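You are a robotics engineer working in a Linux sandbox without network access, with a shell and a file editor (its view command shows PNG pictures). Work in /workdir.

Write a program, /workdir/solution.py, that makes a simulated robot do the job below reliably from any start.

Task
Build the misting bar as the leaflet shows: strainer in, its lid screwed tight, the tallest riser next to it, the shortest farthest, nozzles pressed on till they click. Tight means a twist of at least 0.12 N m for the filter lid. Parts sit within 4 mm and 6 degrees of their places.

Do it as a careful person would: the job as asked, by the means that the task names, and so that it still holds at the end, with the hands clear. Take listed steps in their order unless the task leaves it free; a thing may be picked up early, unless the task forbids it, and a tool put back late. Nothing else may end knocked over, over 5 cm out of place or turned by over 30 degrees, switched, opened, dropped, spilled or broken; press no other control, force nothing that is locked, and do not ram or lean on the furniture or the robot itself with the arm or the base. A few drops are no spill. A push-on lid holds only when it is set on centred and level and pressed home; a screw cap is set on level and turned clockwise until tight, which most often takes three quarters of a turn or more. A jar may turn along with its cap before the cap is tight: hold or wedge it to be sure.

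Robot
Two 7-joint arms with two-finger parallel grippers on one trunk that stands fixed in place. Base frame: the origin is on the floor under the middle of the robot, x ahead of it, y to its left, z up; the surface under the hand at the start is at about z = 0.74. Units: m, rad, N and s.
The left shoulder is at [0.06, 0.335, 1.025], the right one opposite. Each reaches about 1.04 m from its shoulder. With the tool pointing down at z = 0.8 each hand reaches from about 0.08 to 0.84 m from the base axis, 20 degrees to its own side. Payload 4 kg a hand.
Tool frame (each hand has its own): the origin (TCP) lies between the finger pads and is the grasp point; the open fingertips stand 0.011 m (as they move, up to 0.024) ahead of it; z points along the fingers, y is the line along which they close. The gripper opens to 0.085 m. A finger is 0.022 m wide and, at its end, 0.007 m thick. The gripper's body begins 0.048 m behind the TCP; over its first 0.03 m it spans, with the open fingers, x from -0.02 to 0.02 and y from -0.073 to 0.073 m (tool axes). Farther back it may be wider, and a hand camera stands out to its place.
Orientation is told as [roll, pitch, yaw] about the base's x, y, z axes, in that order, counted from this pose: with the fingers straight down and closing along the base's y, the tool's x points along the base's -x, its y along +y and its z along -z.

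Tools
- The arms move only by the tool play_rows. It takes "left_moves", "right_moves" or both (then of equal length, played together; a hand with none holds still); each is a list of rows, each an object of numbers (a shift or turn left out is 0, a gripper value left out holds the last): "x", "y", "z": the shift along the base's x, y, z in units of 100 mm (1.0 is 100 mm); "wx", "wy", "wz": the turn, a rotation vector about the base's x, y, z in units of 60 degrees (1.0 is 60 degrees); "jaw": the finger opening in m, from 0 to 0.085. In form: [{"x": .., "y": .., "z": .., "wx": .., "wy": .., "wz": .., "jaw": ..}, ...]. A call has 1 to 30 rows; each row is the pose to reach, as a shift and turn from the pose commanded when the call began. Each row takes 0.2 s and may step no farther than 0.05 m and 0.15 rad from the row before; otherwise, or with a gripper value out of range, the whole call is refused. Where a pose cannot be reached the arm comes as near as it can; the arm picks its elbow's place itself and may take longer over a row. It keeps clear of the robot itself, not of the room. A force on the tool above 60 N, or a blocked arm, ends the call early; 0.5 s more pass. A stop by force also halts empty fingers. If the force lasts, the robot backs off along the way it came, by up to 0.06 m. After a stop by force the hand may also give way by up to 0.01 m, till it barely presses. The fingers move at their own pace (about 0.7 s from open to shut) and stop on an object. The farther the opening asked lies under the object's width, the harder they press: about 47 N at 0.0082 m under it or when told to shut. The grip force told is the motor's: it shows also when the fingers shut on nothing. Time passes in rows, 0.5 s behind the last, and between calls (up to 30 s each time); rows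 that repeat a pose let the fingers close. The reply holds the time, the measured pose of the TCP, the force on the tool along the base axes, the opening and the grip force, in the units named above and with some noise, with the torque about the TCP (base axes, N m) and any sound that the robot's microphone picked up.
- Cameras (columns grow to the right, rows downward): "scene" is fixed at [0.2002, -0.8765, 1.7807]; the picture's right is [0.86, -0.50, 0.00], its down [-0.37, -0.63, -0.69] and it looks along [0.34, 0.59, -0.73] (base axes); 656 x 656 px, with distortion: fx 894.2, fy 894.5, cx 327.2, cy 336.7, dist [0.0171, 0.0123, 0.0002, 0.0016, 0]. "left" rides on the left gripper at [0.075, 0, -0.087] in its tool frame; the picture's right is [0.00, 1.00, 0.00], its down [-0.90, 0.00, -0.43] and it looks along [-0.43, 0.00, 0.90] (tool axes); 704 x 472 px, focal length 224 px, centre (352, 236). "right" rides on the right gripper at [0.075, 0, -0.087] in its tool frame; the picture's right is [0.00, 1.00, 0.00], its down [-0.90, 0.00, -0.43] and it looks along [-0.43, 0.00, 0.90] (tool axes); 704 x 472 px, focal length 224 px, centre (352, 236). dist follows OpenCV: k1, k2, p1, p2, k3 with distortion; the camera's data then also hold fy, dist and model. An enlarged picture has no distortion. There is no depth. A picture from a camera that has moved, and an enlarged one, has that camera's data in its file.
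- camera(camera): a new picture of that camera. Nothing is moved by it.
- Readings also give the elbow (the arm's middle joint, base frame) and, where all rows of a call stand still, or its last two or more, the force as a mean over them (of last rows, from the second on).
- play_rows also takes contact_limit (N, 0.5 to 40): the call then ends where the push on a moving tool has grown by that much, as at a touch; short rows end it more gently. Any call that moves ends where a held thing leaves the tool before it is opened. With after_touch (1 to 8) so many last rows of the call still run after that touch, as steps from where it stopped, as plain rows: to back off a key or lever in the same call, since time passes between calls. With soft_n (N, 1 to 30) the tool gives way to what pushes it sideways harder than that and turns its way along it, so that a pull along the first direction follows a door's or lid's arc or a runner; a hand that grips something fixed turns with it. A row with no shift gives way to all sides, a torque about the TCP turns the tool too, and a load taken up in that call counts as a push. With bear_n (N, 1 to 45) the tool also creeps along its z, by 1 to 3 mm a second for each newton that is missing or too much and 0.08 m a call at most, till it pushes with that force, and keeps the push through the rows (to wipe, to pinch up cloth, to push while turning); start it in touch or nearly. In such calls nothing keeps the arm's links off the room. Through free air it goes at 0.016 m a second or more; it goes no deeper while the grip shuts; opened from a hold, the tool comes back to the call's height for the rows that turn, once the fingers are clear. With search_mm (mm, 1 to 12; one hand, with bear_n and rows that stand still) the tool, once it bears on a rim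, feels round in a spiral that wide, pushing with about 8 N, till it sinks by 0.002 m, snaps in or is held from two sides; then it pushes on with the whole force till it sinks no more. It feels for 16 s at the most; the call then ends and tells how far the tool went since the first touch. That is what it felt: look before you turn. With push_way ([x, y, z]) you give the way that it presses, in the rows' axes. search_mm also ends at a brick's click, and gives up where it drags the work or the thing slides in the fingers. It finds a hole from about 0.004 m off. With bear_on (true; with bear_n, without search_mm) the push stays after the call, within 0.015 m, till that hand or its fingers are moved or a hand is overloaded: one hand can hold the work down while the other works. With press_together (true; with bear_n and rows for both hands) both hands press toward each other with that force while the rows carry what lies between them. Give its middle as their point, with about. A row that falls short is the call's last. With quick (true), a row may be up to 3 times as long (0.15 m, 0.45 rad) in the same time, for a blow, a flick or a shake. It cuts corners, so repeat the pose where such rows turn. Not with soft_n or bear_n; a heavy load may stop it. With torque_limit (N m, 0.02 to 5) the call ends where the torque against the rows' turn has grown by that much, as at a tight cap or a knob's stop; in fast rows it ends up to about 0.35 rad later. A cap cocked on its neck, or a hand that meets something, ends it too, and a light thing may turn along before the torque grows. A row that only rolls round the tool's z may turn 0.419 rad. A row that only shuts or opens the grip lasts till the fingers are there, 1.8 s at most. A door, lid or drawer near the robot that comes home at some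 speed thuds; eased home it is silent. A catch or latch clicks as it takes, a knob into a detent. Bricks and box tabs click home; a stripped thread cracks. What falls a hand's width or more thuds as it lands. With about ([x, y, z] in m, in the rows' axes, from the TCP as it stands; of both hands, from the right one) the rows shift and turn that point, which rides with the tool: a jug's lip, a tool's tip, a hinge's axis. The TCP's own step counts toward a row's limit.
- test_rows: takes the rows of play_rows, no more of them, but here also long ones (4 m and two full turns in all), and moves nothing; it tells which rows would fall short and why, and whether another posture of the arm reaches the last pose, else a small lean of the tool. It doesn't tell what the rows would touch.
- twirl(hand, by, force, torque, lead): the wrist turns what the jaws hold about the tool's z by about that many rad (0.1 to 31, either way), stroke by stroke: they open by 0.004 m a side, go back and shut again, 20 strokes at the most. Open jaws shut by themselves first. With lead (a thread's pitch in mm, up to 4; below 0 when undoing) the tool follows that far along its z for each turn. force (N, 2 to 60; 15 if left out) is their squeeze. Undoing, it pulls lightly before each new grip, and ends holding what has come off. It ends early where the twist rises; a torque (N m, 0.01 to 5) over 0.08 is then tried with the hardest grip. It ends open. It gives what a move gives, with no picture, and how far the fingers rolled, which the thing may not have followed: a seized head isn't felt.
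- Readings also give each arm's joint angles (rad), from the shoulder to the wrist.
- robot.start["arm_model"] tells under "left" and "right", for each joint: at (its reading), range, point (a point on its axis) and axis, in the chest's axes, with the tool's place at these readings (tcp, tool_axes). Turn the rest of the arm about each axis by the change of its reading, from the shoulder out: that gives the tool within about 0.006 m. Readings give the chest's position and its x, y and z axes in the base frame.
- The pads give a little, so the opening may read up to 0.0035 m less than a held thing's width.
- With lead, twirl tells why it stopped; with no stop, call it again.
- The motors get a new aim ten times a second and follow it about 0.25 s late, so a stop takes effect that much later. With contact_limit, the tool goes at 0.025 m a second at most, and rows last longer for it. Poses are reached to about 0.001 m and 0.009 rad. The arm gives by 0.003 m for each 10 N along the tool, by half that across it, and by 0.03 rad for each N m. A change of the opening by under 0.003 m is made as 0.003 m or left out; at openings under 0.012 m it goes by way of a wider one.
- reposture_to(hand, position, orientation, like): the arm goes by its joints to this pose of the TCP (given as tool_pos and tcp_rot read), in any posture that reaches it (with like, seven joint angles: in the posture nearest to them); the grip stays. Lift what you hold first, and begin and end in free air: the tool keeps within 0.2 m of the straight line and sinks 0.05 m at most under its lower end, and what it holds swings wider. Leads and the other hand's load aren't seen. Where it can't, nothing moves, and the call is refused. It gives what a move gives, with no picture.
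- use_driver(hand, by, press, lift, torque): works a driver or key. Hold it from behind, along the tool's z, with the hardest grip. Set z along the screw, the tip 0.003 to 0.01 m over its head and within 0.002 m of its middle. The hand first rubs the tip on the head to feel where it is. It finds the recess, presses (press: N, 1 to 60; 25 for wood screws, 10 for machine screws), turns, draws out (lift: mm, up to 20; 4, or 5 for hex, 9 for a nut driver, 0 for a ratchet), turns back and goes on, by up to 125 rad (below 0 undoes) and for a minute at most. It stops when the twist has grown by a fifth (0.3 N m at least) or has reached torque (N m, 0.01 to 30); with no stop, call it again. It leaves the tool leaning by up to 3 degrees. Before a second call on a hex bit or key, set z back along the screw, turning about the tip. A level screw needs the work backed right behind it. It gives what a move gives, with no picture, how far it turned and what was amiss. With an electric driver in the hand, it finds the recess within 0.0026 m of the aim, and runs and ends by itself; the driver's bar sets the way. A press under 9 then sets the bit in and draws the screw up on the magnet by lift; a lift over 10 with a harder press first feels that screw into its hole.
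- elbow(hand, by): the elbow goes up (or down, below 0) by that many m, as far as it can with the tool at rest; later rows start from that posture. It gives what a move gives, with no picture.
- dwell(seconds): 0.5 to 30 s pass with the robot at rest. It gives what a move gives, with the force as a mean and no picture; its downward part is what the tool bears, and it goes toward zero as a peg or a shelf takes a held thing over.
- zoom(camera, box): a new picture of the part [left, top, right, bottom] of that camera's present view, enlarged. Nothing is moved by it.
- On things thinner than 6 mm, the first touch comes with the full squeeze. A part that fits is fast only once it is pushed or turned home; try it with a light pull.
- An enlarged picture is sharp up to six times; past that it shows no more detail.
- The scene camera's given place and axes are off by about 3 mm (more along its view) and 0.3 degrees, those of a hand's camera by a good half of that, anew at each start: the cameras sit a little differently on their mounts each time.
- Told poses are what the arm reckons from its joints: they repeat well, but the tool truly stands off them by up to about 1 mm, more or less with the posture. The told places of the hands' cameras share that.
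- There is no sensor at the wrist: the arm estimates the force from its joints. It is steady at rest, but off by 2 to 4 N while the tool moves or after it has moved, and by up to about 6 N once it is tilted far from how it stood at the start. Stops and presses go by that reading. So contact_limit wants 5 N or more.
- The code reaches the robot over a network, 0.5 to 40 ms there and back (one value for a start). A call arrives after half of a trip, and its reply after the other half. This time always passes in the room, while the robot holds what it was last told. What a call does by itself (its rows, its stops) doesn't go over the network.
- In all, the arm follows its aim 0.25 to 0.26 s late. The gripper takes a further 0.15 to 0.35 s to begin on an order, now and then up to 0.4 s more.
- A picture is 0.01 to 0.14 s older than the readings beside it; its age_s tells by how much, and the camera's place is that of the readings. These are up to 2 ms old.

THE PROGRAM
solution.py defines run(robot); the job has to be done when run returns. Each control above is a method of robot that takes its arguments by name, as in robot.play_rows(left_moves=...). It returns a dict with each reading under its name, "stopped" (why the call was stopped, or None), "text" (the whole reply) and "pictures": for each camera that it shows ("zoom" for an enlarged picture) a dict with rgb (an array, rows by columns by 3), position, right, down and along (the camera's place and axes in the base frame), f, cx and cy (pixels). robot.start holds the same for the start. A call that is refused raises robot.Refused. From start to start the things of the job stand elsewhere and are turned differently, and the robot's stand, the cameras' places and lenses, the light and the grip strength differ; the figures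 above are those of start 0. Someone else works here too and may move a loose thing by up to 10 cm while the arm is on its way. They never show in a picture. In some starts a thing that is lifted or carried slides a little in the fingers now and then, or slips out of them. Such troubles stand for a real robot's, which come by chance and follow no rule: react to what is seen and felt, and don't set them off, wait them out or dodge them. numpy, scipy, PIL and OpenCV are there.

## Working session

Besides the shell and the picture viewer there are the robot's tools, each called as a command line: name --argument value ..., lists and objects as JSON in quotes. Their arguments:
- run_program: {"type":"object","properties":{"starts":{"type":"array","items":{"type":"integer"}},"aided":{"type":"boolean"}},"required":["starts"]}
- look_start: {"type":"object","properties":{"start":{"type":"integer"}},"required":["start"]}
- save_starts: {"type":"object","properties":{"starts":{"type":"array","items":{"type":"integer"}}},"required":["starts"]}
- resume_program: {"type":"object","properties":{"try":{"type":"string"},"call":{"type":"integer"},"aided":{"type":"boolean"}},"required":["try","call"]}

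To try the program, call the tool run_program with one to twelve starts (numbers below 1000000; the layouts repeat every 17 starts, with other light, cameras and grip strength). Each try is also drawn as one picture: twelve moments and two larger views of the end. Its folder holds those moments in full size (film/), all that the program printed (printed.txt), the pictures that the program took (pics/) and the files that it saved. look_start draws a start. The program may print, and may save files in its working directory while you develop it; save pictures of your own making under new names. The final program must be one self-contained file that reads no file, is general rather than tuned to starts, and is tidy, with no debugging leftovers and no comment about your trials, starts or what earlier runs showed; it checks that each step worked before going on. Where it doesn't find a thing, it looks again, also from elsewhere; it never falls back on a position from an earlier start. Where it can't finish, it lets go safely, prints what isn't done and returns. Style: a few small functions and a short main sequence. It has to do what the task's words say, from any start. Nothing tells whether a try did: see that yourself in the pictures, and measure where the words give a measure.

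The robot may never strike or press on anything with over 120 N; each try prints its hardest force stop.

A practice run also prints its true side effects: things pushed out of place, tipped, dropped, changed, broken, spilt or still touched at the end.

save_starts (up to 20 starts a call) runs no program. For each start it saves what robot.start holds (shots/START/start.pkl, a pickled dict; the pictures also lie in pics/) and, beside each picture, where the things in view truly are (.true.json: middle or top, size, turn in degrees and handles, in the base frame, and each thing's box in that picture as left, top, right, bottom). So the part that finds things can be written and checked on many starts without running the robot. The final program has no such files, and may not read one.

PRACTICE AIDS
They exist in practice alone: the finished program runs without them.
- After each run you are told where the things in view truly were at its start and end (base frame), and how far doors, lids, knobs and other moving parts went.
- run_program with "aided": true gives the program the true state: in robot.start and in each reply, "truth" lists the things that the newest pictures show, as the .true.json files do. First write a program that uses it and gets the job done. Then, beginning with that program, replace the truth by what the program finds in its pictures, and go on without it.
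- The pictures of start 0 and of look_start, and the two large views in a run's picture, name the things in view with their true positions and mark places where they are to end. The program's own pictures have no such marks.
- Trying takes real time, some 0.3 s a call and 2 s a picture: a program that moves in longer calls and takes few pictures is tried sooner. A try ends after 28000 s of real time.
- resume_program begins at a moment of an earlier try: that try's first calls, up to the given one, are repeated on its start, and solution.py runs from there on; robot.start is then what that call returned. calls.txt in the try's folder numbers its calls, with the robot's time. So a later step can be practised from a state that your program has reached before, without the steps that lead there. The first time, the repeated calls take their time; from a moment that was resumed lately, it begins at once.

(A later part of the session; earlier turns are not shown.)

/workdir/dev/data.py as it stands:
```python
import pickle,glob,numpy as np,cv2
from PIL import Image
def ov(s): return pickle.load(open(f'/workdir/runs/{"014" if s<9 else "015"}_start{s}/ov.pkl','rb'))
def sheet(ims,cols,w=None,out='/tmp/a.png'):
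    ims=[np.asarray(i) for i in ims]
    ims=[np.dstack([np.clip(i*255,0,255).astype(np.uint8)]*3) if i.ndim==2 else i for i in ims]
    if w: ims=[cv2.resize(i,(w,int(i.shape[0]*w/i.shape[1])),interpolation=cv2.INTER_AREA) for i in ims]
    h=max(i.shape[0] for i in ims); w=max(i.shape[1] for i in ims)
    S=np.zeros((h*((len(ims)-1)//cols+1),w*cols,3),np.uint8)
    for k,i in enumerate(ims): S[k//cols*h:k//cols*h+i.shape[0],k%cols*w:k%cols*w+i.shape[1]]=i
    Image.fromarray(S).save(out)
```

```bash
cd /workdir; cat src/e_plan.py; sed -n 1,150p src/f_job.py
```

```text
# ---------------------------------------------------------------- planning

BITE = 6 * MM       # the fingertips reach this far past the middle of a grip
STANDOFF = 0.06     # the hand waits this far back from a grip
HOVER = 0.035       # and holds a part this high over its seat
SLANTS = {0: 0, 12: 0.1, 25: 0.1, -25: 0.6, 75: 0.2, 83: 0.05, 90: 0, 97: 0.2, 105: 0.8}     # degrees: cost


@dataclass(frozen=True, eq=False)
class Grasp:
    part: Part
    pose: Pose
    opening: float


def best_first(options, full_cost):
    """Yields the options, given as (least cost, option), by that cost plus the one that is slow to work out."""
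    heap = [(cost, False, index, option) for index, (cost, option) in enumerate(options) if cost < np.inf]
    heapq.heapify(heap)
    while heap:
        cost, complete, index, option = heapq.heappop(heap)
        if complete:
            yield cost, option
        elif (more := full_cost(option)) < np.inf:
            heapq.heappush(heap, (cost + more, True, index, option))


def crowding(poses, gap, solids, margin=MM):
    """A cost for how close the hand comes to the solids in these poses; infinite within the margin."""
    points = np.vstack([pose.place(hand_points(round(gap / MM))) for pose in poses])
    gaps = np.array([solid.distance(points).min() for solid in solids])
    return np.inf if gaps.min() < margin else (2 * ramp(gaps, 0.007, 0) ** 2).sum()


def crossing(arm, start, end, far_way):
    """A level path. A hand that leans at one end only does so in place, and travels upright."""
    if leans(start) == leans(end):
        return glide(start, end, 0.02, far_way)
    place = start if leans(start) else end
    via = arm.within_reach(Pose(place.p, turn(swing(place.R[:, 2], -Z)) @ place.R))
    return glide(start, via, 0.02, far_way and leans(end)) + glide(via, end, 0.02, far_way and leans(start))


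def route(arm, goal, solids, then=()):
    """The lowest clear path to the goal, if the arm can follow it and then go on through the further poses."""
    start, points = arm.pose, hand_points(round(arm.reading("finger_gap") / MM))
    if arm.held:
        points = np.vstack([points, arm.held.surface(), np.linspace(arm.held.foot, arm.held.at(arm.held.shape.length))])
    room = min(0.02, clearance(start.place(points), solids) - MM, clearance(goal.place(points), solids) - MM)
    farther = max(start, goal, key=lambda pose: pose.p[0])
    for aside, far_way in product((0, 0.2 * arm.sign)[:1 + (farther.p[0] > 0.7)], (False, True)):
        for level in np.arange(min(start.p[2], goal.p[2]), 1.15, 0.025):
            over_start, over_goal = (arm.within_reach(pose + [0, aside * (pose is farther), max(level - pose.p[2], 0)])
                                     for pose in (start, goal))
            path = glide(start, over_start) + crossing(arm, over_start, over_goal, far_way) + glide(over_goal, goal)
            if all(clearance(pose.place(points), solids) >= room for pose in path[::-1]):
                if arm.can_follow(path + list(then)):
                    return path
                break
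    return None


def first_route(arm, options, waypoints, solids):
    """The first of the ranked options whose waypoints the arm can get to, and the path to the first of these."""
    for _, option in islice(options, 16):
        goal, *then = waypoints(option)
        if path := route(arm, goal, solids, then):
            return option, path
    return None, None


def grip_pose(point, x, z, shape):
    bite = min(BITE, shape.radius - 2.5 * MM)
    return Pose(point + z * (bite - fingertip(2 * shape.radius)), np.c_[x, np.cross(z, x), z])


def side_grip(part, height, slant, roll):
    """A grip across the part. At slant 0 the fingers point down its axis, at 90 its top is on the camera's side."""
    across, slant = part.frame.R @ turn(roll * Z) @ X, np.radians(slant)
    return grip_pose(part.at(height), np.sin(slant) * part.axis + np.cos(slant) * across,
                     np.sin(slant) * across - np.cos(slant) * part.axis, part.shape)


def upright_over(held, foot, heading):
    """The tool pose that holds the part upright with its foot here, the hand heading this way."""
    level = turn(swing(held.axis, Z))
    side = level[:, 1]
    rotation = turn((heading + np.pi / 2 - np.arctan2(-side[1], -side[0])) * Z) @ level
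    return Pose(foot - rotation @ held.foot, rotation)


def rank_seatings(arm, held, seat, bench, solids):
    """The ways to seat a held part, best first: a heading, and the poses of a first look, over the host and in it."""
    options = []
    for heading in around(36):
        over = upright_over(held, bench.host(seat).at(seat.rim) + HOVER * Z, heading)
        for aside in ([-0.08, 0.1, 0], [-0.08, -0.1, 0]) if leans(over) else ([-0.065, 0, 0],):
            poses = [over + turn(heading * Z) @ aside, over, over + (4 * MM - HOVER - seat.depth) * Z]
            options.append((max(map(arm.strain, poses)), (heading, poses)))

    def crowded(option):
        first, over, home = option[1]
        level = [first] + glide(first, over)
        if clearance(np.vstack([pose.place(held.surface()) for pose in level]), solids) < 8 * MM:
            return np.inf
        return crowding(level + [home], 2 * held.shape.radius + 0.01, solids)

    return best_first(options, crowded)


def seating_grips(arm, part, seat, bench):
    """Yields (cost, tool pose) for the grips from which the part can go straight to its seat."""
    solids = bench.solids(without=[part])
    level = np.arctan2(*(part.frame.R[2, 1::-1] * -1))
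    for (rank, height), (slant, cost) in product(enumerate(part.shape.grips), SLANTS.items()):
        poses = [side_grip(part, height, slant, level + roll) for roll in around(60)]
        poses = [pose for pose in poses if pose.R[2, 2] < -0.6]
        if poses:
            placing, _ = next(rank_seatings(arm, part.moved(poses[0].inverse()), seat, bench, solids), (np.inf, None))
            yield from ((cost + 0.3 * rank + placing, pose) for pose in poses)


def shifting_grips(part):
    """Yields (cost, tool pose) for grips that are good enough to put a part down elsewhere, on its side if need be."""
    heading = np.arctan2(part.axis[1], part.axis[0])
    for yaw, pitch, tilt in product(heading + around(24), (0, 0.12, -0.12, 0.75, -0.75), (0, 0.1, -0.1)):
        x, y, z = (turn(yaw * Z) @ turn(pitch * Y) @ turn(tilt * X) @ DOWNWARD).T
        cost = 3 * abs(np.sin(2 * angle(y, part.axis))) + abs(pitch) + 2 * abs(tilt)
        if z @ part.axis < 0.8:
            for aside in (0, 3.5, -3.5, 6.5, -6.5):
                yield cost + (aside / 9) ** 2, grip_pose(part.middle + aside * MM * x, x, z, part.shape)


def grasp_waypoints(grasp):
    return [backed(grasp.pose, STANDOFF), grasp.pose, grasp.pose + 0.035 * Z]


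def plan_grasp(arm, bench, grips, margin):
    """The best of the grips, given as {part: [(cost, tool pose)]}, that the arm can get to, and the path there."""
    options = []
    for part, poses in grips.items():
        surface = part.surface()
        for cost, pose in poses:
            width = 2 * abs(pose.local(surface)[:, 1]).max()
            cost += sum(2 for failed in bench.failed_grasps if near(failed, pose, 0.015, 0.3))
            cost += max(map(arm.strain, grasp_waypoints(Grasp(part, pose, width))))
            options += [(cost + extra, Grasp(part, pose, width + play))
                        for play, extra in ((0.016, 0), (0.01, 0.3), (0.007, 0.8)) if width + play < 0.085]
    others = {part: bench.solids(without=[part]) for part in grips}

    def crowded(grasp):
        approach = [backed(grasp.pose, distance) for distance in (0, 0.02, 0.04)]
        return (crowding(approach, grasp.opening, others[grasp.part], margin)
                + crowding([grasp.pose], 0.085, [grasp.part.solid]))

    return first_route(arm, best_first(options, crowded), grasp_waypoints, bench.solids())
# ---------------------------------------------------------------- the job

VIEWS = [(0.55, 0.26), (0.58, 0.42), (0.6, 0.08), (0.38, 0.3)]      # x and y to the arm's own side
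OFFSETS = [0 * X] + [turn(np.radians(way) * Z) @ X * size * MM for size, ways in (       # tried in turn to get a part in
    (1.1, (0, 180, 120, 300, 60, 240)), (2.1, (90, 270, 30, 210, 150, 330))) for way in ways]
TRIES = 8
TORQUE = 0.3


class Job:
    def __init__(self, robot):
        readings = dict(robot.start)
        self.left, self.right = self.arms = Arm(robot, "left", readings), Arm(robot, "right", readings)
        self.bench = None
        self.begun = set()      # the seats that a part has been brought to
        self.fast = set()       # and those where it was made fast
        self.tries = Counter()  # how often the work on a seat has been taken up before

    def other(self, arm):
        return self.right if arm is self.left else self.left

    def go_high(self, arm, x, y):
        """Brings the hand to a place high over the table, its camera looking down."""
        goal = Pose(np.array([x, y * arm.sign, 1.05]), OVERVIEW)
        if near(arm.pose, goal, 0.005, 0.03):
            return
        path = self.bench and route(arm, goal, self.bench.solids())
        if path:
            arm.follow(path)
        if not path or abs(arm.reading("joint angles") - EASY_JOINTS)[2:].max() > 1.5:
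            if arm.pose.p[2] < 0.99:
                arm.move(Pose(np.r_[arm.pose.p[:2] - 0.03 * X[:2], 1.0], arm.pose.R))
            arm.act("reposture_to", hand=arm.side, position=goal.p.tolist(), like=EASY_JOINTS,
                    orientation=Rotation.from_matrix(OVERVIEW @ DOWNWARD).as_euler("xyz").tolist())
            arm.aim = None

    def park(self, arm):
        self.go_high(arm, 0.38, 0.42)

    def look_round(self):
        for arm in self.arms:
            self.go_high(arm, *VIEWS[0])
        self.bench = Bench([arm.look() for arm in self.arms])
        self.bench.survey(self.right, [seat.shape for seat in SEATS])

    def view_from(self, arm, x, y):
        self.park(self.other(arm))
        self.go_high(arm, x, y)
        if arm.reading("finger_gap") < 0.08:
            arm.set_jaw(0.085)

    def watchers(self, seat):
        """Both arms, the one on the seat's side first."""
        return self.arms if self.bench.socket(seat.y)[1] > self.bench.board.p[1] + 0.05 else self.arms[::-1]

    def search(self, seat):
        """Looks from one place after another till a part for the seat is found. Returns the arm that sees it."""
        wanted = [seat.shape] + [s.shape for s in SEATS if s is not seat and s not in self.bench.filled]
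        first = self.tries[seat] // 2 % len(VIEWS)
        for arm, view in product(self.watchers(seat), VIEWS[first:] + VIEWS[:first]):
            self.view_from(arm, *view)
            self.bench.survey(arm, wanted)
            if self.bench.having(seat.shape):
                return arm
        raise Trouble(f"no {seat.shape.name} is in sight")

    def take(self, arm, grasp, path):
        """Goes to the grasp, looks again, and lifts the part. Returns False if the part lies otherwise than planned."""
        self.park(self.other(arm))
        arm.follow(path)
        arm.set_jaw(grasp.opening)
        planned, part = grasp.part, self.bench.look_again(arm, grasp.part)
        self.bench.loose.remove(planned)
        if part.score < FOUND:
            raise Trouble(f"the {part.shape.name} is no longer where it was")
        self.bench.loose.append(part)
        rotation = turn(swing(planned.axis, part.axis))
        pose = Pose(part.middle + rotation @ (grasp.pose.p - planned.middle), rotation @ grasp.pose.R)
        waypoints = grasp_waypoints(replace(grasp, pose=pose))
        if (np.linalg.norm(part.middle - planned.middle) > 0.009 or angle(part.axis, planned.axis) > 0.12
                or not arm.can_follow(waypoints)):
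            return False
        arm.move(backed(pose, 0.045))
        if arm.feel(pose, 4 * MM) < 3 * MM:
            arm.set_jaw(part.shape.jaw)
            arm.held, arm.range_factor = part.moved(arm.pose.inverse()), 1
        if not arm.holds() or arm.reading("finger_gap") < 2 * part.shape.radius - 4 * MM:
            arm.held = None
            self.bench.failed_grasps.append(pose)
            arm.set_jaw(grasp.opening)
            arm.move(waypoints[0])
            raise Trouble(f"the fingers missed the {part.shape.name}")
        self.bench.loose.remove(part)
        arm.move(arm.pose + 0.035 * Z, 0.008)
        return True

    def fetch(self, seat):
        """Returns the arm that holds a part for the seat. A part that lies awkwardly is first put down in the open."""
        seer, margins = self.search(seat), (2.5 * MM, MM)
        for _ in range(TRIES):
            for margin, direct, arm in product(margins, (True, False), (seer, self.other(seer))):
                grasp, path = plan_grasp(arm, self.bench, {
                    part: list(seating_grips(arm, part, seat, self.bench) if direct else shifting_grips(part))
                    for part in self.bench.having(seat.shape)}, margin)
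                if grasp:
                    break
            else:
                raise Trouble(f"no hand can get at the {seat.shape.name}")
            if self.take(arm, grasp, path):
                if direct:
                    return arm
                self.set_down(arm)
                seer, margins = self.search(seat), (MM,)
        raise Trouble(f"the {seat.shape.name} could not be taken")

    def set_down(self, arm):
        """Puts what the hand holds on the table in front of the board, handy for the next grasp, and lets go."""
        held, solids, gap = arm.held, self.bench.solids(), arm.reading("finger_gap") + 0.014
        level = held.axis if held.axis[2] < -0.7 else unit(held.axis * held.axis[2] - Z)
        options = []
        for (up, cost), y, yaw in product(((level, 0), (-Z, 3)), (0.26, 0.2, 0.32, 0.14), around(24)):
            spot = np.array([self.bench.board.p[0] - 0.16 - held.shape.length / 2, y * arm.sign, TABLE_Z])
            rotation = turn(yaw * Z) @ turn(swing(up, Z))
            pose = Pose(spot - rotation @ held.middle * [1, 1, 0] - (held.surface() @ up).min() * Z, rotation)
            taken = clearance(spot, [part.solid for part in self.bench.loose]) < 0.05 + held.shape.length / 2
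            options.append((cost + arm.strain(pose) + 5 * taken - X @ rotation @ held.axis, pose))
        pose, path = first_route(arm, best_first(options, lambda pose: crowding([pose + 4 * MM * Z], gap, solids)),
                                 lambda pose: [pose + 0.04 * Z, pose], solids)
        if not path:
            raise Trouble(f"there is no way to put the {held.shape.name} down")
        arm.follow(path)
        arm.feel(pose + -3 * MM * Z, 2 * MM)
        arm.ease_off()
        if held.shape in RISERS and arm.load.axis[2] > 0.9:
            self.bench.stands.append(arm.load.foot)
        self.let_go(arm)

    def let_go(self, arm):
        arm.set_jaw(arm.reading("finger_gap") + 0.011)
        arm.held = None
        arm.move(backed(arm.pose, 0.05), 0.01)

    def measure_held(self, arm):
        """Finds how the part really sits between the fingers."""
        if not arm.holds():
            raise Trouble(f"the {arm.held.shape.name} has slipped out")
        pose, load = arm.pose, replace(arm.load, hidden=-1.0)
        pivot = pose.place([0, 0, 0.012])
        step = min(0.15, 4 * MM / np.linalg.norm(load.foot - pivot))
        guesses = [load.turned(turn(k * step * pose.R[:, 1]), pivot) for k in (0, 1, -1, 2, -2, 3, -3, 4, -4)]
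```

```bash
cd /workdir; sed -n 151,400p src/f_job.py; cat dev/hook.py dev/dropB.py dev/dropA.py dev/dropC.py dev/lg.sh
```

```text
        if load.shape.bands:
            found = locate(guesses, arm.zoom(guesses), FREE, trust=0.2)
        else:
            guesses = [guess.shifted(slide * MM * guess.axis).turned(turn(lean * np.cross(pose.R[:, 1], guess.axis)), pivot)
                       for guess, slide, lean in product(guesses, sorted(range(-20, 9, 4), key=abs), (0, 0.03, -0.03))]
            found = locate(guesses, arm.zoom(guesses), FREE, trust=0.02, reach=2.5 * MM)
        if found.score < FOUND - 0.1:
            raise Trouble(f"the {load.shape.name} cannot be made out in the hand")
        held = found.shifted((arm.range_factor - 1) * (found.foot - arm.eye)).moved(pose.inverse())
        arm.held = held.turned(turn(swing(held.axis, unit(held.axis * [1, 0, 1]))), held.foot)

    def present(self, arm, seat):
        """Carries the part over its seat. Returns the hand's heading and a picture of the host taken on the way."""
        bench, solids = self.bench, self.bench.solids()
        behind_front = arm.pose.p[0] - bench.board.p[0] + 0.14
        if arm.load.axis[2] < 0.5 and behind_front > 0.03:      # it is turned upright over the open table
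            arm.follow(route(arm, arm.pose + -behind_front * X, solids) or [arm.pose])
        way, path = first_route(arm, rank_seatings(arm, arm.held, seat, bench, solids), lambda way: way[1], solids)
        if not path:
            raise Trouble(f"there is no way to bring the {seat.shape.name} to its seat")
        arm.follow(path)
        self.measure_held(arm)
        return way[0], arm.zoom([bench.host(seat)], past_load=True)

    def lower(self, arm, seat, point, heading):
        """Lowers the part's foot through a point till it touches, and returns how far past the point that is."""
        arm.move(upright_over(arm.held, point + 0.02 * Z, heading), 0.01)
        arm.move(arm.pose + (point + 6 * MM * Z - arm.load.foot), 0.005)
        arm.push_down(4, arm.feel(arm.pose + (point - (seat.depth + 4 * MM) * Z - arm.load.foot), 2 * MM))
        return point[2] - arm.load.foot[2]

    def gauge(self, arm, seat, rim, heading):
        """Rests the part's wall lightly on its host, which tells how far from the camera it really is."""
        depth = self.lower(arm, seat, rim + 5 * MM * turn(heading * Z) @ X, heading)
        if abs(depth) > 7 * MM:
            raise Trouble(f"the {seat.host.name} is not where it seems to be")
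        arm.range_factor *= (arm.eye[2] - rim[2]) / (arm.eye[2] - arm.load.foot[2])

    def push_in(self, arm, seat, rim):
        """Pushes a part home that has entered its seat, and tells whether it may be let go."""
        arm.push_down(seat.force, arm.load.foot[2] - rim[2] + seat.depth + 5 * MM)
        arm.ease_off()
        if seat.shape is not NOZZLE:
            return rim[2] - arm.load.foot[2] > seat.depth / 2
        if not arm.clicked:
            self.measure_held(arm)
        return angle(arm.load.axis, Z) < 0.1

    def insert(self, arm, seat):
        """Lines the part up with its host by sight and lowers it in. Returns the host as it was seen."""
        heading, first_look = self.present(arm, seat)
        host = locate([self.bench.host(seat)], first_look, UPRIGHT)
        if host.score < FOUND - 0.1:
            raise Trouble(f"the {seat.host.name} is not where it was")
        for count, offset in enumerate([None] * (seat.shape is NOZZLE) + OFFSETS):
            arm.move(upright_over(arm.held, host.at(seat.rim) + HOVER * Z, heading))
            if count % 3 == 0:
                both = fit(host, [first_look, arm.zoom([host], past_load=True)], (0.02, 0.02, 4 * MM, 0.005), 3 * MM)
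                host = both if both.score > host.score - 0.15 else host
            self.measure_held(arm)
            rim = host.at(seat.rim)
            if offset is None:
                self.gauge(arm, seat, rim, heading)
            elif (self.lower(arm, seat, rim + turn(heading * Z) @ offset, heading) > seat.entered
                  and self.push_in(arm, seat, rim)):
                return host
            arm.move(arm.pose + (rim[2] + 0.015 - arm.load.foot[2]) * Z, 0.008)
        raise Trouble(f"the {seat.shape.name} does not go in")

    def install(self, seat):
        """Puts a part in its seat, and tells whether it clicked."""
        arm = self.fetch(seat)
        self.begun.add(seat)
        self.fast.discard(seat)
        host = self.insert(arm, seat)
        self.bench.filled.add(seat)
        self.let_go(arm)
        if not self.bench.sits(arm, seat, host):
            raise Trouble(f"the {seat.shape.name} is not to be seen in its seat")
        return arm.clicked

    def press(self, point, force, arms):
        """Presses down on a point with the tips or the side of shut fingers, and stays there.

        Returns the arm that does it, and how high over the point it has stopped.
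        """
        solids = self.bench.solids()
        spots = (DOWNWARD, [0, 0, fingertip(0)]), (turn(-np.pi / 2 * Y) @ turn(np.pi * Z) @ DOWNWARD, [-0.011, 0, 0.014])
        poses = [Pose(point - turn(yaw * Z) @ axes @ spot, turn(yaw * Z) @ axes)
                 for axes, spot in spots for yaw in around(24)]
        for arm in arms:
            ranked = best_first(((arm.strain(pose + 0.02 * Z) + angle(pose.R[:, 2], arm.pose.R[:, 2]), pose)
                                 for pose in poses), lambda pose: crowding([pose + 7 * MM * Z], 0, solids))
            pose, path = first_route(arm, ranked, lambda pose: [pose + 0.025 * Z, pose], solids)
            if path:
                self.park(self.other(arm))
                arm.follow(path)
                arm.set_jaw(0)
                arm.push_down(force, arm.feel(pose + -8 * MM * Z, 2 * MM))
                return arm, arm.pose.p[2] - pose.p[2]
        raise Trouble("no hand can press there")

    def click_on(self, seat):
        """Presses a nozzle home with a finger."""
        tip = self.bench.seated(seat).at(NOZZLE.length)
        arm, short = self.press(tip, 50, sorted(self.arms, key=lambda a: np.linalg.norm(a.pose.p - tip)))
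        arm.move(arm.pose + 0.025 * Z, 0.008)
        if not arm.clicked and abs(short) > 2 * MM:
            raise Trouble(f"the {seat.name} has not clicked")

    def tighten(self):
        """The right hand holds the manifold down while the left one screws the lid on."""
        bench, arm = self.bench, self.left
        self.press(bench.socket(PORT_YS[-1]) + PORT.length * Z, 15, [self.right])
        lid = bench.seated(LID_SEAT)
        arm.set_jaw(0.07)
        poses = [side_grip(lid, LID.grips[0], 0, roll) for roll in around(24)]
        pose, path = first_route(arm, best_first(((arm.strain(pose), pose) for pose in poses), lambda pose: 0),
                                 lambda pose: [backed(pose, 0.045), pose], bench.solids())
        if not path:
            raise Trouble("there is no way to the lid")
        arm.follow(path)
        before = locate([lid], arm.zoom([lid]), STANDING)
        if before.score < FOUND:
            raise Trouble("the lid is not where it was")
        pose += (before.middle - lid.middle) * [1, 1, 0]
        arm.move(backed(pose, 0.04))
        if arm.feel(pose, 4 * MM) > 3 * MM:
            raise Trouble("the fingers do not get round the lid")
        arm.ease_off()
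        for _ in range(4):
            if stopped := arm.act("twirl", hand=arm.side, by=25, force=25, torque=TORQUE, lead=3):
                break
        arm.move(arm.pose + 0.045 * Z)
        self.right.move(self.right.pose + 0.03 * Z)
        guesses = [before.shifted(-sunk * MM * Z) for sunk in (8, 4, 0)]
        after = locate(guesses, arm.zoom(guesses), STANDING)
        bench.screwed += before.middle[2] - after.middle[2]
        if "torque asked for" not in str(stopped) or bench.screwed < 4 * MM:
            raise Trouble(f"the lid is not tight: {stopped}")

    def complete(self, seat):
        clicked = seat not in self.bench.filled and self.install(seat)
        if seat.shape is LID:
            self.tighten()
        elif seat.shape is NOZZLE and not clicked:
            self.click_on(seat)
        self.fast.add(seat)

    def inspect(self):
        """Looks from above which of the parts that were brought are in their seats. One on top vouches for its host."""
        bench, seen = self.bench, set()
        bench.filled = set(self.begun)
        for arm in self.arms[::-1]:
            if seen != self.begun:
                self.view_from(arm, *VIEWS[0])
                bench.find_manifold([arm.look()])
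            for seat in reversed(SEATS):
                if seat in self.begun - seen and (any(top.host is seat.shape for top in seen) or bench.sits(arm, seat)):
                    seen.add(seat)
        bench.filled = seen

    def free_hands(self):
        for arm in self.arms:
            if arm.holds():
                self.set_down(arm)
            elif arm.held:
                self.let_go(arm)

    def attempt(self, step):
        for _ in range(TRIES):
            try:
                self.free_hands()
                return step()
            except Trouble as trouble:
                print(f"Trying again: {trouble}")
        raise Trouble(f"{TRIES} tries have failed")

    def missing(self):
        return [seat for seat in SEATS if seat not in self.fast or seat not in self.bench.filled]

    def build(self):
        """Works on the first seat that is not done. After trouble, and at the end, it looks over what is built."""
        while self.missing():
            seat = self.missing()[0]
            if self.tries[seat] == TRIES:
                raise Trouble(f"{TRIES} tries have failed")
            try:
                self.complete(seat)
            except Trouble as trouble:
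                print(f"Trying again: {trouble}")
            self.tries[seat] += 1
            if seat in self.missing() or not self.missing():
                self.attempt(self.inspect)

    def clear_hands(self):
        for arm in self.arms:
            self.park(arm)


def run(robot):
    job = Job(robot)
    try:
        job.attempt(job.look_round)
        job.build()
    except Trouble as trouble:
        print(f"Giving up: {trouble}")
    try:
        job.attempt(job.clear_hands)
    except Trouble:
        print("The hands could not be cleared")
    missing = [seat.name for seat in job.missing()]
    print("Not done: " + ", ".join(missing) if missing else "The misting bar is built.")


# ======== dev hooks
import time as _t, traceback as _tb, sys as _sys
from PIL import Image as _I
np.set_printoptions(precision=1, suppress=True, linewidth=220)
_S = {'n': 0, 'job': None, 'truth': None}
_LOG = open('log.txt', 'w'); _CASES = []
def _log(*a):
    j = _S['job']; print(f"[{j.left.readings['clock'] if j and hasattr(j,'left') else 0:6.1f}]", *a, file=_LOG, flush=True)
def _mm(v): return (np.asarray(v) * 1e3).round(1)
def _ov(part, pics, tag):
    ims = []
    for p in pics:
        im = p.rgb.astype(np.uint8).copy(); u = p.project(outline(part, p)[0])
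        for a in u: cv2.circle(im, (int(a[0]), int(a[1])), 1, (255, 255, 0), -1)
        u = p.project(part.surface(part.hidden)); c = (u.min(0) + u.max(0)) / 2; h = int(np.clip((u.max(0) - u.min(0)).max() * .75, 30, 400))
        ims.append(cv2.resize(cv2.getRectSubPix(im, (2 * h, 2 * h), (float(np.clip(c[0], 0, 703)), float(np.clip(c[1], 0, 471)))), (240, 240), interpolation=cv2.INTER_AREA))
    im = np.hstack(ims); _S['n'] += 1
    cv2.putText(im, f"{_S['n']} {tag} {part.score:.2f}", (2, 14), 0, .5, (255, 255, 255), 1, cv2.LINE_AA)
    _I.fromarray(im).save(f"f{_S['n']:03d}_{tag}.jpg", quality=85)
def _vs(part):
    T = [t for t in _S['truth'] or [] if part.shape.name in t['name']]
    if not T: return ''
    mid = part.at(part.shape.length / 2); t = min(T, key=lambda t: np.linalg.norm(t['centre'] - mid))
    return f"err {_mm(mid - t['centre'])} tilt {t['tilt']}"
def _wrapfit(name):
    f = globals()[name]
    def g(a, pics, *r, **k):
        out = f(a, pics, *r, **k); pics = pics if isinstance(pics, list) else [pics]; _S['last'] = pics; who = _sys._getframe(1).f_code.co_name
        if name == 'locate': _CASES.append(dict(who=who, t=_S['job'].left.readings['clock'], guesses=[(x.shape.name, x.foot, x.axis, x.hidden) for x in a], r=r, k=k, pics=[(p.f, p.centre, p.eye) for p in pics], truth=_S['truth'], out=(out.foot, out.axis, out.score), n=_S['n'] + 1))
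        n = 1
        while who in ('<genexpr>', 'likeliest'): n += 1; who = _sys._getframe(n).f_code.co_name
        if who == 'sits':
            if out.score > _S.get('best', (Part(0, 0, 0, score=-1),))[0].score: _S['best'] = out, pics
        elif who not in ('locate', '<listcomp>', 'look_at') and (who != 'find_standing' or out.score > .5):
            _ov(out, pics, who[:11]); _log(f"   fit#{_S['n']} {who} {out.shape.name} {out.score:.2f} foot {_mm(out.foot)} tilt {np.degrees(angle(out.axis, Z)):.1f}", _vs(out))
        return out
    globals()[name] = g
_wrapfit('locate'); _wrapfit('fit')
def _wrap(cls, name, show=None):
    f = getattr(cls, name)
    def g(self, *a, **k):
        if cls is Job: _S['job'] = self
        t0 = _t.process_time()
        if cls is Job and name not in ('go_high', 'measure_held', 'take', 'present', 'lower'): _log(name, *[getattr(x, 'name', getattr(x, 'side', '')) for x in a])
        out = f(self, *a, **k)
        try:
            if show: show(self, a, out)
        except Exception: _log('HOOK', _tb.format_exc()[-300:])
        return out
    setattr(cls, name, g)
def _st(arm): return f"{arm.side} p {_mm(arm.pose.p)} q {' '.join('%.2f' % v for v in arm.reading('joint angles'))} F {arm.reading('wrist_force')} gap {_mm(arm.reading('finger_gap'))} gf {arm.reading('grasp_force')} elb {_mm(arm.reading('elbow')).round()}"
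for _n in ('install', 'tighten', 'set_down', 'press', 'search', 'inspect', 'look_round'): _wrap(Job, _n)
_wrap(Job, 'take', lambda s, a, o: _log('  took', o, _st(a[0]), 'opening', _mm(a[1].opening), 'tool tilt %.0f' % np.degrees(angle(a[1].pose.R[:, 2], -Z)), 'beta %.0f' % np.degrees(np.arctan2(a[1].pose.R[:, 0] @ a[1].part.axis, -a[1].pose.R[:, 2] @ a[1].part.axis))))
_wrap(Job, 'present', lambda s, a, o: _log('  presented heading %.0f' % np.degrees(o[0]), _st(a[0])))
_wrap(Bench, 'sits', lambda s, a, o: (_log('  sits', a[1].name, o, '%.2f' % _S['best'][0].score, _mm(_S['best'][0].foot), _vs(_S['best'][0])), _ov(*_S['best'], 'sits'), _S.pop('best')))
def _looked(s, a, o): _ov(o, _S['last'], 'look_at'); _log(f"   fit#{_S['n']} look_at {o.shape.name} {o.score:.2f} foot {_mm(o.foot)} tilt {np.degrees(angle(o.axis, Z)):.1f}", _vs(o))
_wrap(Bench, 'look_at', _looked)
def _followed(s, a, o):
    e = s.reading('elbow')
    if e[1] > .5 or e[2] < .92 or e[1] < -.72: _log('  elbow', _st(s))
_wrap(Arm, 'act', _followed)
_wrap(Arm, 'feel', lambda s, a, o: _sys._getframe(2).f_code.co_name != 'lower' and _log('  feel short', _mm(o), 'lat', _mm(s.pose.p - a[0].p)[:2], 'F', s.reading('wrist_force'), 'stop' if s.readings['stopped'] else ''))
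_pd = Arm.push_down
def _push(s, f, far):
    _S['curve'] = []; z = s.pose.p[2]; _pd(s, f, far)
    if f > 4: _log('  pushed', _mm(s.pose.p), 'F', s.reading('wrist_force'), 'from', s.unloaded, 'click', s.clicked, ' '.join('%.1f/%.0f' % ((z - a) * 1e3, b - s.unloaded) for a, b in _S['curve']))
Arm.push_down = _push
_wrap(Arm, 'play', lambda s, a, o: _S.setdefault('curve', []).append((s.pose.p[2], s.reading('wrist_force')[2])))
_wrap(Job, 'lower', lambda s, a, o: _log('  lowered depth', _mm(o), 'lat', _mm(a[0].load.foot - a[2])[:2], 'F', a[0].reading('wrist_force'), 'k %.3f' % a[0].range_factor))
def _acted(s, a, o):
    r = s.readings
    if a[0] == 'elbow': return _log('  lifted elbow', _st(s))
    if a[0] != 'play_rows' or (o and 'as much as was asked' not in o) or r.pop('heard', None): _log('  act', a[0], o, _st(s), r.get('fingers rolled') if a[0] == 'twirl' else '', str(r['text'].split('heard')[1][:30]) if 'heard' in r['text'] else '')
_wrap(Arm, 'act', _acted)
def _tested(s, a, o):
    if not o: _log('  unreachable', s.side, _mm(a[0][-1].p), _S.get('text', '')[-150:])
_wrap(Arm, 'can_follow', _tested)
class _R:
    def __init__(s, r): s.r = r; s.Refused = r.Refused; s.start = r.start
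    def __getattr__(s, n):
        def g(**k):
            o = getattr(s.r, n)(**k)
            if n in ('camera', 'zoom') and o.get('truth'): _S['truth'] = o['truth']
            if n == 'test_rows': _S['text'] = o['text']
            return o
        return g
_print = print
def print(*a, **k):
    if 'file' not in k: _log('>>', *a)
    _print(*a, **k)
_run = run
def run(robot):
    try: _run(_R(robot))
    except Exception: _log(_tb.format_exc()); raise
    finally:
        import pickle; pickle.dump(_CASES, open('cases.pkl', 'wb'))
    _log('cpu', _t.process_time())
import random as _rnd
_TODO = [_rnd.choice(RISERS)]
SEATS[:] = SEATS[2:5]

import random as _rnd
_follow = Arm.follow
def _dropping(self, path):
    if self.held and self.held.shape in _TODO and _sys._getframe(1).f_code.co_name == 'present' and (len(path) > 12 or self.held.shape is not NOZZLE or _rnd.random() < .3):
        _TODO.remove(self.held.shape); k = _rnd.randrange(0, max(len(path) - 1, 1))
        if k > 2: _follow(self, path[:k - 2]); path = path[k - 2:]; k = 2
        rows = self.rows(path[:k + 3])
        for r in rows[self.side + '_moves'][k:]: r['jaw'] = float(self.reading('finger_gap') + .02)
        self.act('play_rows', **rows); self.aim = None; self.robot.dwell(seconds=2)
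        raise Trouble(f'DROPPED {self.held.shape.name} at {_mm(self.load.middle).round()}')
    return _follow(self, path)
Arm.follow = _dropping
_TODO = [STRAINER, LID]
SEATS[:] = SEATS[:2]
Job.tighten = lambda self: None

import random as _rnd
_follow = Arm.follow
def _dropping(self, path):
    if self.held and self.held.shape in _TODO and _sys._getframe(1).f_code.co_name == 'present' and (len(path) > 12 or self.held.shape is not NOZZLE or _rnd.random() < .3):
        _TODO.remove(self.held.shape); k = _rnd.randrange(0, max(len(path) - 1, 1))
        if k > 2: _follow(self, path[:k - 2]); path = path[k - 2:]; k = 2
        rows = self.rows(path[:k + 3])
        for r in rows[self.side + '_moves'][k:]: r['jaw'] = float(self.reading('finger_gap') + .02)
        self.act('play_rows', **rows); self.aim = None; self.robot.dwell(seconds=2)
        raise Trouble(f'DROPPED {self.held.shape.name} at {_mm(self.load.middle).round()}')
    return _follow(self, path)
Arm.follow = _dropping
_TODO = [NOZZLE] * 3
SEATS[:] = SEATS[2:]

import random as _rnd
_follow = Arm.follow
def _dropping(self, path):
    if self.held and self.held.shape in _TODO and _sys._getframe(1).f_code.co_name == 'present' and (len(path) > 12 or self.held.shape is not NOZZLE or _rnd.random() < .3):
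        _TODO.remove(self.held.shape); k = _rnd.randrange(0, max(len(path) - 1, 1))
        if k > 2: _follow(self, path[:k - 2]); path = path[k - 2:]; k = 2
        rows = self.rows(path[:k + 3])
        for r in rows[self.side + '_moves'][k:]: r['jaw'] = float(self.reading('finger_gap') + .02)
        self.act('play_rows', **rows); self.aim = None; self.robot.dwell(seconds=2)
        raise Trouble(f'DROPPED {self.held.shape.name} at {_mm(self.load.middle).round()}')
    return _follow(self, path)
Arm.follow = _dropping
# usage: lg.sh run from to  -> condensed log
awk -v a=$2 -v b=$3 '{t=substr($0,2,6)+0; if (t>=a && t<=b) print}' /workdir/runs/$1/log.txt | grep -v "find_standing\|\] search" | sed 's/  */ /g; s/\[ /[/g; s/ \]/]/g' | cut -c1-${4:-190}
```

```bash
cd /workdir; ls runs/029_start1 | head -50 | tr '\n' ' '; echo; sh dev/lg.sh 029_start1 0 260 200 | head -60
```

```text
calls.txt cases.pkl f001_find_standi.jpg f002_find_standi.jpg f003_find_standi.jpg f004_find_standi.jpg f005_find_standi.jpg f006_find_standi.jpg f007_find_standi.jpg f008_find_standi.jpg f009_look_again.jpg f010_sits.jpg f011_sits.jpg f012_find_standi.jpg f013_find_standi.jpg f014_find_standi.jpg f015_find_fallen.jpg f016_find_fallen.jpg f017_find_fallen.jpg f018_find_fallen.jpg f019_find_fallen.jpg f020_look_again.jpg f021_measure_hel.jpg f022_insert.jpg f023_sits.jpg f024_sits.jpg f025_find_standi.jpg f026_find_standi.jpg f027_find_fallen.jpg f028_find_fallen.jpg f029_find_fallen.jpg f030_find_fallen.jpg f031_find_fallen.jpg f032_find_fallen.jpg f033_find_standi.jpg f034_find_standi.jpg f035_find_fallen.jpg f036_find_fallen.jpg f037_find_fallen.jpg f038_find_fallen.jpg f039_find_fallen.jpg f040_find_fallen.jpg f041_find_standi.jpg f042_find_fallen.jpg f043_find_fallen.jpg f044_find_fallen.jpg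 f045_find_fallen.jpg f046_find_fallen.jpg f047_find_fallen.jpg f048_look_again.jpg 
[0.0] look_round
[8.6] act reposture_to None left p [549.6 259.8 1050.4] q 0.33 0.27 0.21 1.57 -0.02 1.05 -0.13 F [0. -3.8 -0.2] gap 85.3 gf 0.0 elb [169. 299. 1430.] 
[16.9] act reposture_to None right p [549.8 -259.8 1049.9] q 0.33 0.27 0.21 1.57 -0.02 1.06 -0.12 F [-1.1 -1.3 0.1] gap 85.3 gf 0.0 elb [170. -299. 1430.] 
[16.9] install tall riser in its port
[30.4] fit#9 look_again tall riser 0.81 foot [678.5 -217.3 757.7] tilt 0.1 err [-1.5 -0.2 1.7] tilt 0
[34.2] feel short 1.1 lat [0.8 0.5] F [-1. -0.8 0.] 
[37.2] took True right p [671.5 -217.7 923.8] q 0.27 0.57 0.14 1.59 -0.14 0.55 0.12 F [0.3 -1.2 -0.3] gap 14.8 gf 44.5 elb [282. -275. 1378.] opening 30.8 tool tilt 25 beta 25
[40.5] >> Trying again: DROPPED tall riser at [626. -37. 973.]
[45.6] inspect
[50.3] sits tall riser in its port False 0.17 [667.7 2.3 791.1] err [118.7 48.4 103.1] tilt 90
[57.9] sits tall riser in its port False 0.23 [668.6 11.1 791.3] err [120.6 57. 103.3] tilt 90
[57.9] install tall riser in its port
[65.4] fit#15 find_fallen tall riser 0.85 foot [616.5 -48.6 762.1] tilt 91.2 err [-2.5 -1.5 1.6] tilt 90
[65.4] fit#16 find_fallen tall riser 0.53 foot [586.4 -49.6 764.2] tilt 97.9 err [-31.7 2. -4.7] tilt 90
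[65.4] fit#17 find_fallen tall riser 0.60 foot [502.7 -49. 763.7] tilt 90.3 err [25.7 -3.1 4.3] tilt 90
[65.4] fit#18 find_fallen tall riser 0.45 foot [722.7 -202.7 767.6] tilt 93.4 err [103.8 -156.2 4.4] tilt 90
[65.4] fit#19 find_fallen tall riser 0.38 foot [343. -17.1 750.7] tilt 90.3 err [-145.3 -9.5 -8.7] tilt 90
[81.7] fit#20 look_again tall riser 0.85 foot [619. -45.3 759.5] tilt 89.0 err [0. 0.6 1.8] tilt 90
[85.7] feel short 1.3 lat [-0.1 -0.3] F [0.7 0. 0.4] 
[88.7] took True right p [507.3 -51.8 811.1] q 0.01 0.81 -0.60 1.70 0.24 0.60 2.53 F [-0.2 1.6 -1.9] gap 14.8 gf 44.7 elb [364. -333. 1316.] opening 30.9 tool tilt 18 beta 90
[102.8] fit#21 measure_held tall riser 0.73 foot [580.8 99. 847.3] tilt 0.3 err [-0.9 -0.9 -0.7] tilt 0
[102.8] presented heading 10 right p [563.8 96.3 959.2] q 1.68 1.21 0.93 1.96 -1.00 -0.75 -0.31 F [-1.5 0.4 -4.7] gap 14.8 gf 45.3 elb [27. 64. 1170.]
[102.8] fit#22 insert port 0.19 foot [682.1 19.1 797.9] tilt 0.0 
[102.8] >> Trying again: the port is not where it was
[102.8] set_down right
[121.0] feel short 3.8 lat [-0.1 -0.5] F [-0.5 -0.7 2.9] stop
[123.6] inspect
[128.9] sits tall riser in its port False 0.18 [667. 2.6 791.2] err [228.6 262.8 115.2] tilt 90
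[138.8] act reposture_to None right p [379.7 -420.2 1050.] q 0.09 -0.12 0.40 1.99 -0.04 1.02 0.33 F [0.4 -0.7 0.7] gap 85.3 gf 0.1 elb [12. -340. 1443.] 
[142.1] sits tall riser in its port False 0.19 [673.9 6.2 790.7] err [233.2 265.2 114.6] tilt 90
[142.1] install tall riser in its port
[149.4] fit#27 find_fallen tall riser 0.27 foot [505.2 -263.7 743.6] tilt 87.6 err [10.8 39.3 -0.5] tilt 90
[149.4] fit#28 find_fallen tall riser 0.18 foot [526.2 -290.9 750.6] tilt 90.5 err [35. 16.1 2.9] tilt 90
[149.4] fit#29 find_fallen tall riser 0.53 foot [365.9 -261.1 745.8] tilt 88.6 err [-1.1 -1.6 0.6] tilt 90
[149.4] fit#30 find_fallen tall riser 0.41 foot [480.3 -244.6 751.8] tilt 92.2 err [-15. 57.3 2.] tilt 90
[149.4] fit#31 find_fallen tall riser 0.28 foot [726.7 -296. 761.5] tilt 90.8 err [306.7 32.6 13.6] tilt 90
[149.4] fit#32 find_fallen tall riser 0.38 foot [713.2 14. 761.6] tilt 91.1 err [275.3 345. 13.3] tilt 90
[163.8] fit#35 find_fallen tall riser 0.31 foot [655.7 -337.1 760.8] tilt 84.9 err [275. -35.6 20.1] tilt 90
[163.8] fit#36 find_fallen tall riser 0.20 foot [626.4 -207.7 764.1] tilt 91.1 err [147.5 -5.7 15.8] tilt 90
[163.8] fit#37 find_fallen tall riser 0.27 foot [709.9 -227.3 746.8] tilt 79.5 err [202.1 33.9 12.7] tilt 90
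[163.8] fit#38 find_fallen tall riser 0.32 foot [399. 189.3 749.] tilt 93.8 err [17.4 406.4 -2.7] tilt 90
[163.8] fit#39 find_fallen tall riser 0.40 foot [714. 5.9 763.8] tilt 93.6 err [276.7 336.8 12.4] tilt 90
[163.8] fit#40 find_fallen tall riser 0.32 foot [714.3 43.3 761.5] tilt 92.2 err [276.7 374.3 11.8] tilt 90
[177.6] fit#42 find_fallen tall riser 0.84 foot [366. -261.4 748.6] tilt 90.7 err [-1. -1.1 0.7] tilt 90
[177.6] fit#43 find_fallen tall riser 0.57 foot [478.5 -261.3 749.4] tilt 89.6 err [-30.5 -1.5 2.9] tilt 90
[177.6] fit#44 find_fallen tall riser 0.60 foot [393.6 -261.5 750.] tilt 89.4 err [26.6 -1.4 3.8] tilt 90
[177.6] fit#45 find_fallen tall riser 0.38 foot [436.6 -261.7 753.7] tilt 94.7 err [-72.1 -1.3 0.9] tilt 90
[177.6] fit#46 find_fallen tall riser 0.38 foot [449.7 -261.5 751.9] tilt 91.7 err [82.6 -1.2 2.8] tilt 90
[177.6] fit#47 find_fallen tall riser 0.46 foot [621.7 -199.6 760.4] tilt 92.0 err [254.6 61.3 10.9] tilt 90
[191.6] fit#48 look_again tall riser 0.85 foot [366.7 -260.9 747.6] tilt 88.8 err [-0.3 -0.7 2.1] tilt 90
[195.4] feel short 0.3 lat [0.1 -0.3] F [0.5 -0.9 1.9] 
[198.4] took True right p [478.7 -260. 801.9] q 0.37 0.63 0.30 1.92 -0.30 0.65 0.12 F [-0.4 -1.5 0.3] gap 14.4 gf 44.8 elb [294. -246. 1364.] opening 30.9 tool tilt 0 beta 90
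[211.5] fit#49 measure_held tall riser 0.76 foot [580.8 98.3 846.6] tilt 0.4 err [-0.8 -0.4 -1.4] tilt 0
[211.5] presented heading 10 right p [563.1 95.3 959.7] q 1.68 1.20 0.94 1.96 -1.01 -0.74 -0.30 F [-0.9 -0.1 -5.5] gap 14.4 gf 44.9 elb [24. 63. 1172.]
[211.5] fit#50 insert port 0.12 foot [678.1 13.2 788.8] tilt 0.0 
[211.5] >> Trying again: the port is not where it was
[211.5] set_down right
[230.5] feel short 3.8 lat [-0.4 0.5] F [0.6 -1.9 2.5] stop
[233.3] inspect
[238.4] sits tall riser in its port False 0.17 [667.1 1.5 791.7] err [227.5 321.7 115.7] tilt 90
```

```bash
cd /workdir; cat dev/dbg.py dev/sheet.py
```

```text
import sys,pickle,glob,json,time,numpy as np,cv2
from PIL import Image
sys.path.insert(0,'/workdir/dev')
from data import ov,sheet
np.set_printoptions(precision=3,suppress=True,linewidth=200)
def load(upto='z'):
    import types
    m=types.ModuleType('sol'); sys.modules['sol']=m
    exec(compile(''.join(open(f).read() for f in sorted(glob.glob('/workdir/src/*.py')) if f.split('/')[-1][0]<=upto),'sol','exec'),m.__dict__)
    return m
def overlay(S,pic,parts,crop=None,k=1,size=None):
    im=pic.rgb.astype(np.uint8).copy()
    if k!=1: im=cv2.resize(im,None,fx=k,fy=k,interpolation=cv2.INTER_CUBIC)
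    U=[]
    for p in parts:
        u=pic.project(S.outline(p,pic)[0])*k; U.append(u)
        for a in u: cv2.circle(im,(int(a[0]),int(a[1])),1,(255,255,0),-1)
    if crop:
        u=np.vstack(U); c=(u.min(0)+u.max(0))/2; h=(u.max(0)-u.min(0)).max()/2*crop
        im=cv2.getRectSubPix(im,(int(2*h),int(2*h)),(float(c[0]),float(c[1])))
    if size: im=cv2.resize(im,(size,int(size*im.shape[0]/im.shape[1])),interpolation=cv2.INTER_AREA)
    return im
def label(im,t): cv2.putText(im,t,(2,12),0,.42,(255,255,255),1,cv2.LINE_AA); return im
def runpic(run,name):
    d=json.load(open(f'/workdir/runs/{run}/pics/{name}.json')); d['rgb']=np.array(Image.open(f'/workdir/runs/{run}/pics/{name}.png').convert('RGB')); return d
import sys,glob
from PIL import Image
def sheet(files,out='/tmp/a.png',cols=3,w=520):
    ims=[Image.open(f).convert('RGB') for f in files]
    ims=[i.resize((w,int(i.height*w/i.width))) for i in ims]
    rows=[ims[i:i+cols] for i in range(0,len(ims),cols)]
    H=sum(max(i.height for i in r) for r in rows); W=Image.new('RGB',(w*min(cols,len(ims)),H)); y=0
    for r in rows:
        for k,i in enumerate(r): W.paste(i,(k*w,y))
        y+=max(i.height for i in r)
    W.save(out)
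if __name__=='__main__':
    sheet(sys.argv[3:],cols=int(sys.argv[1]),w=int(sys.argv[2]))
```

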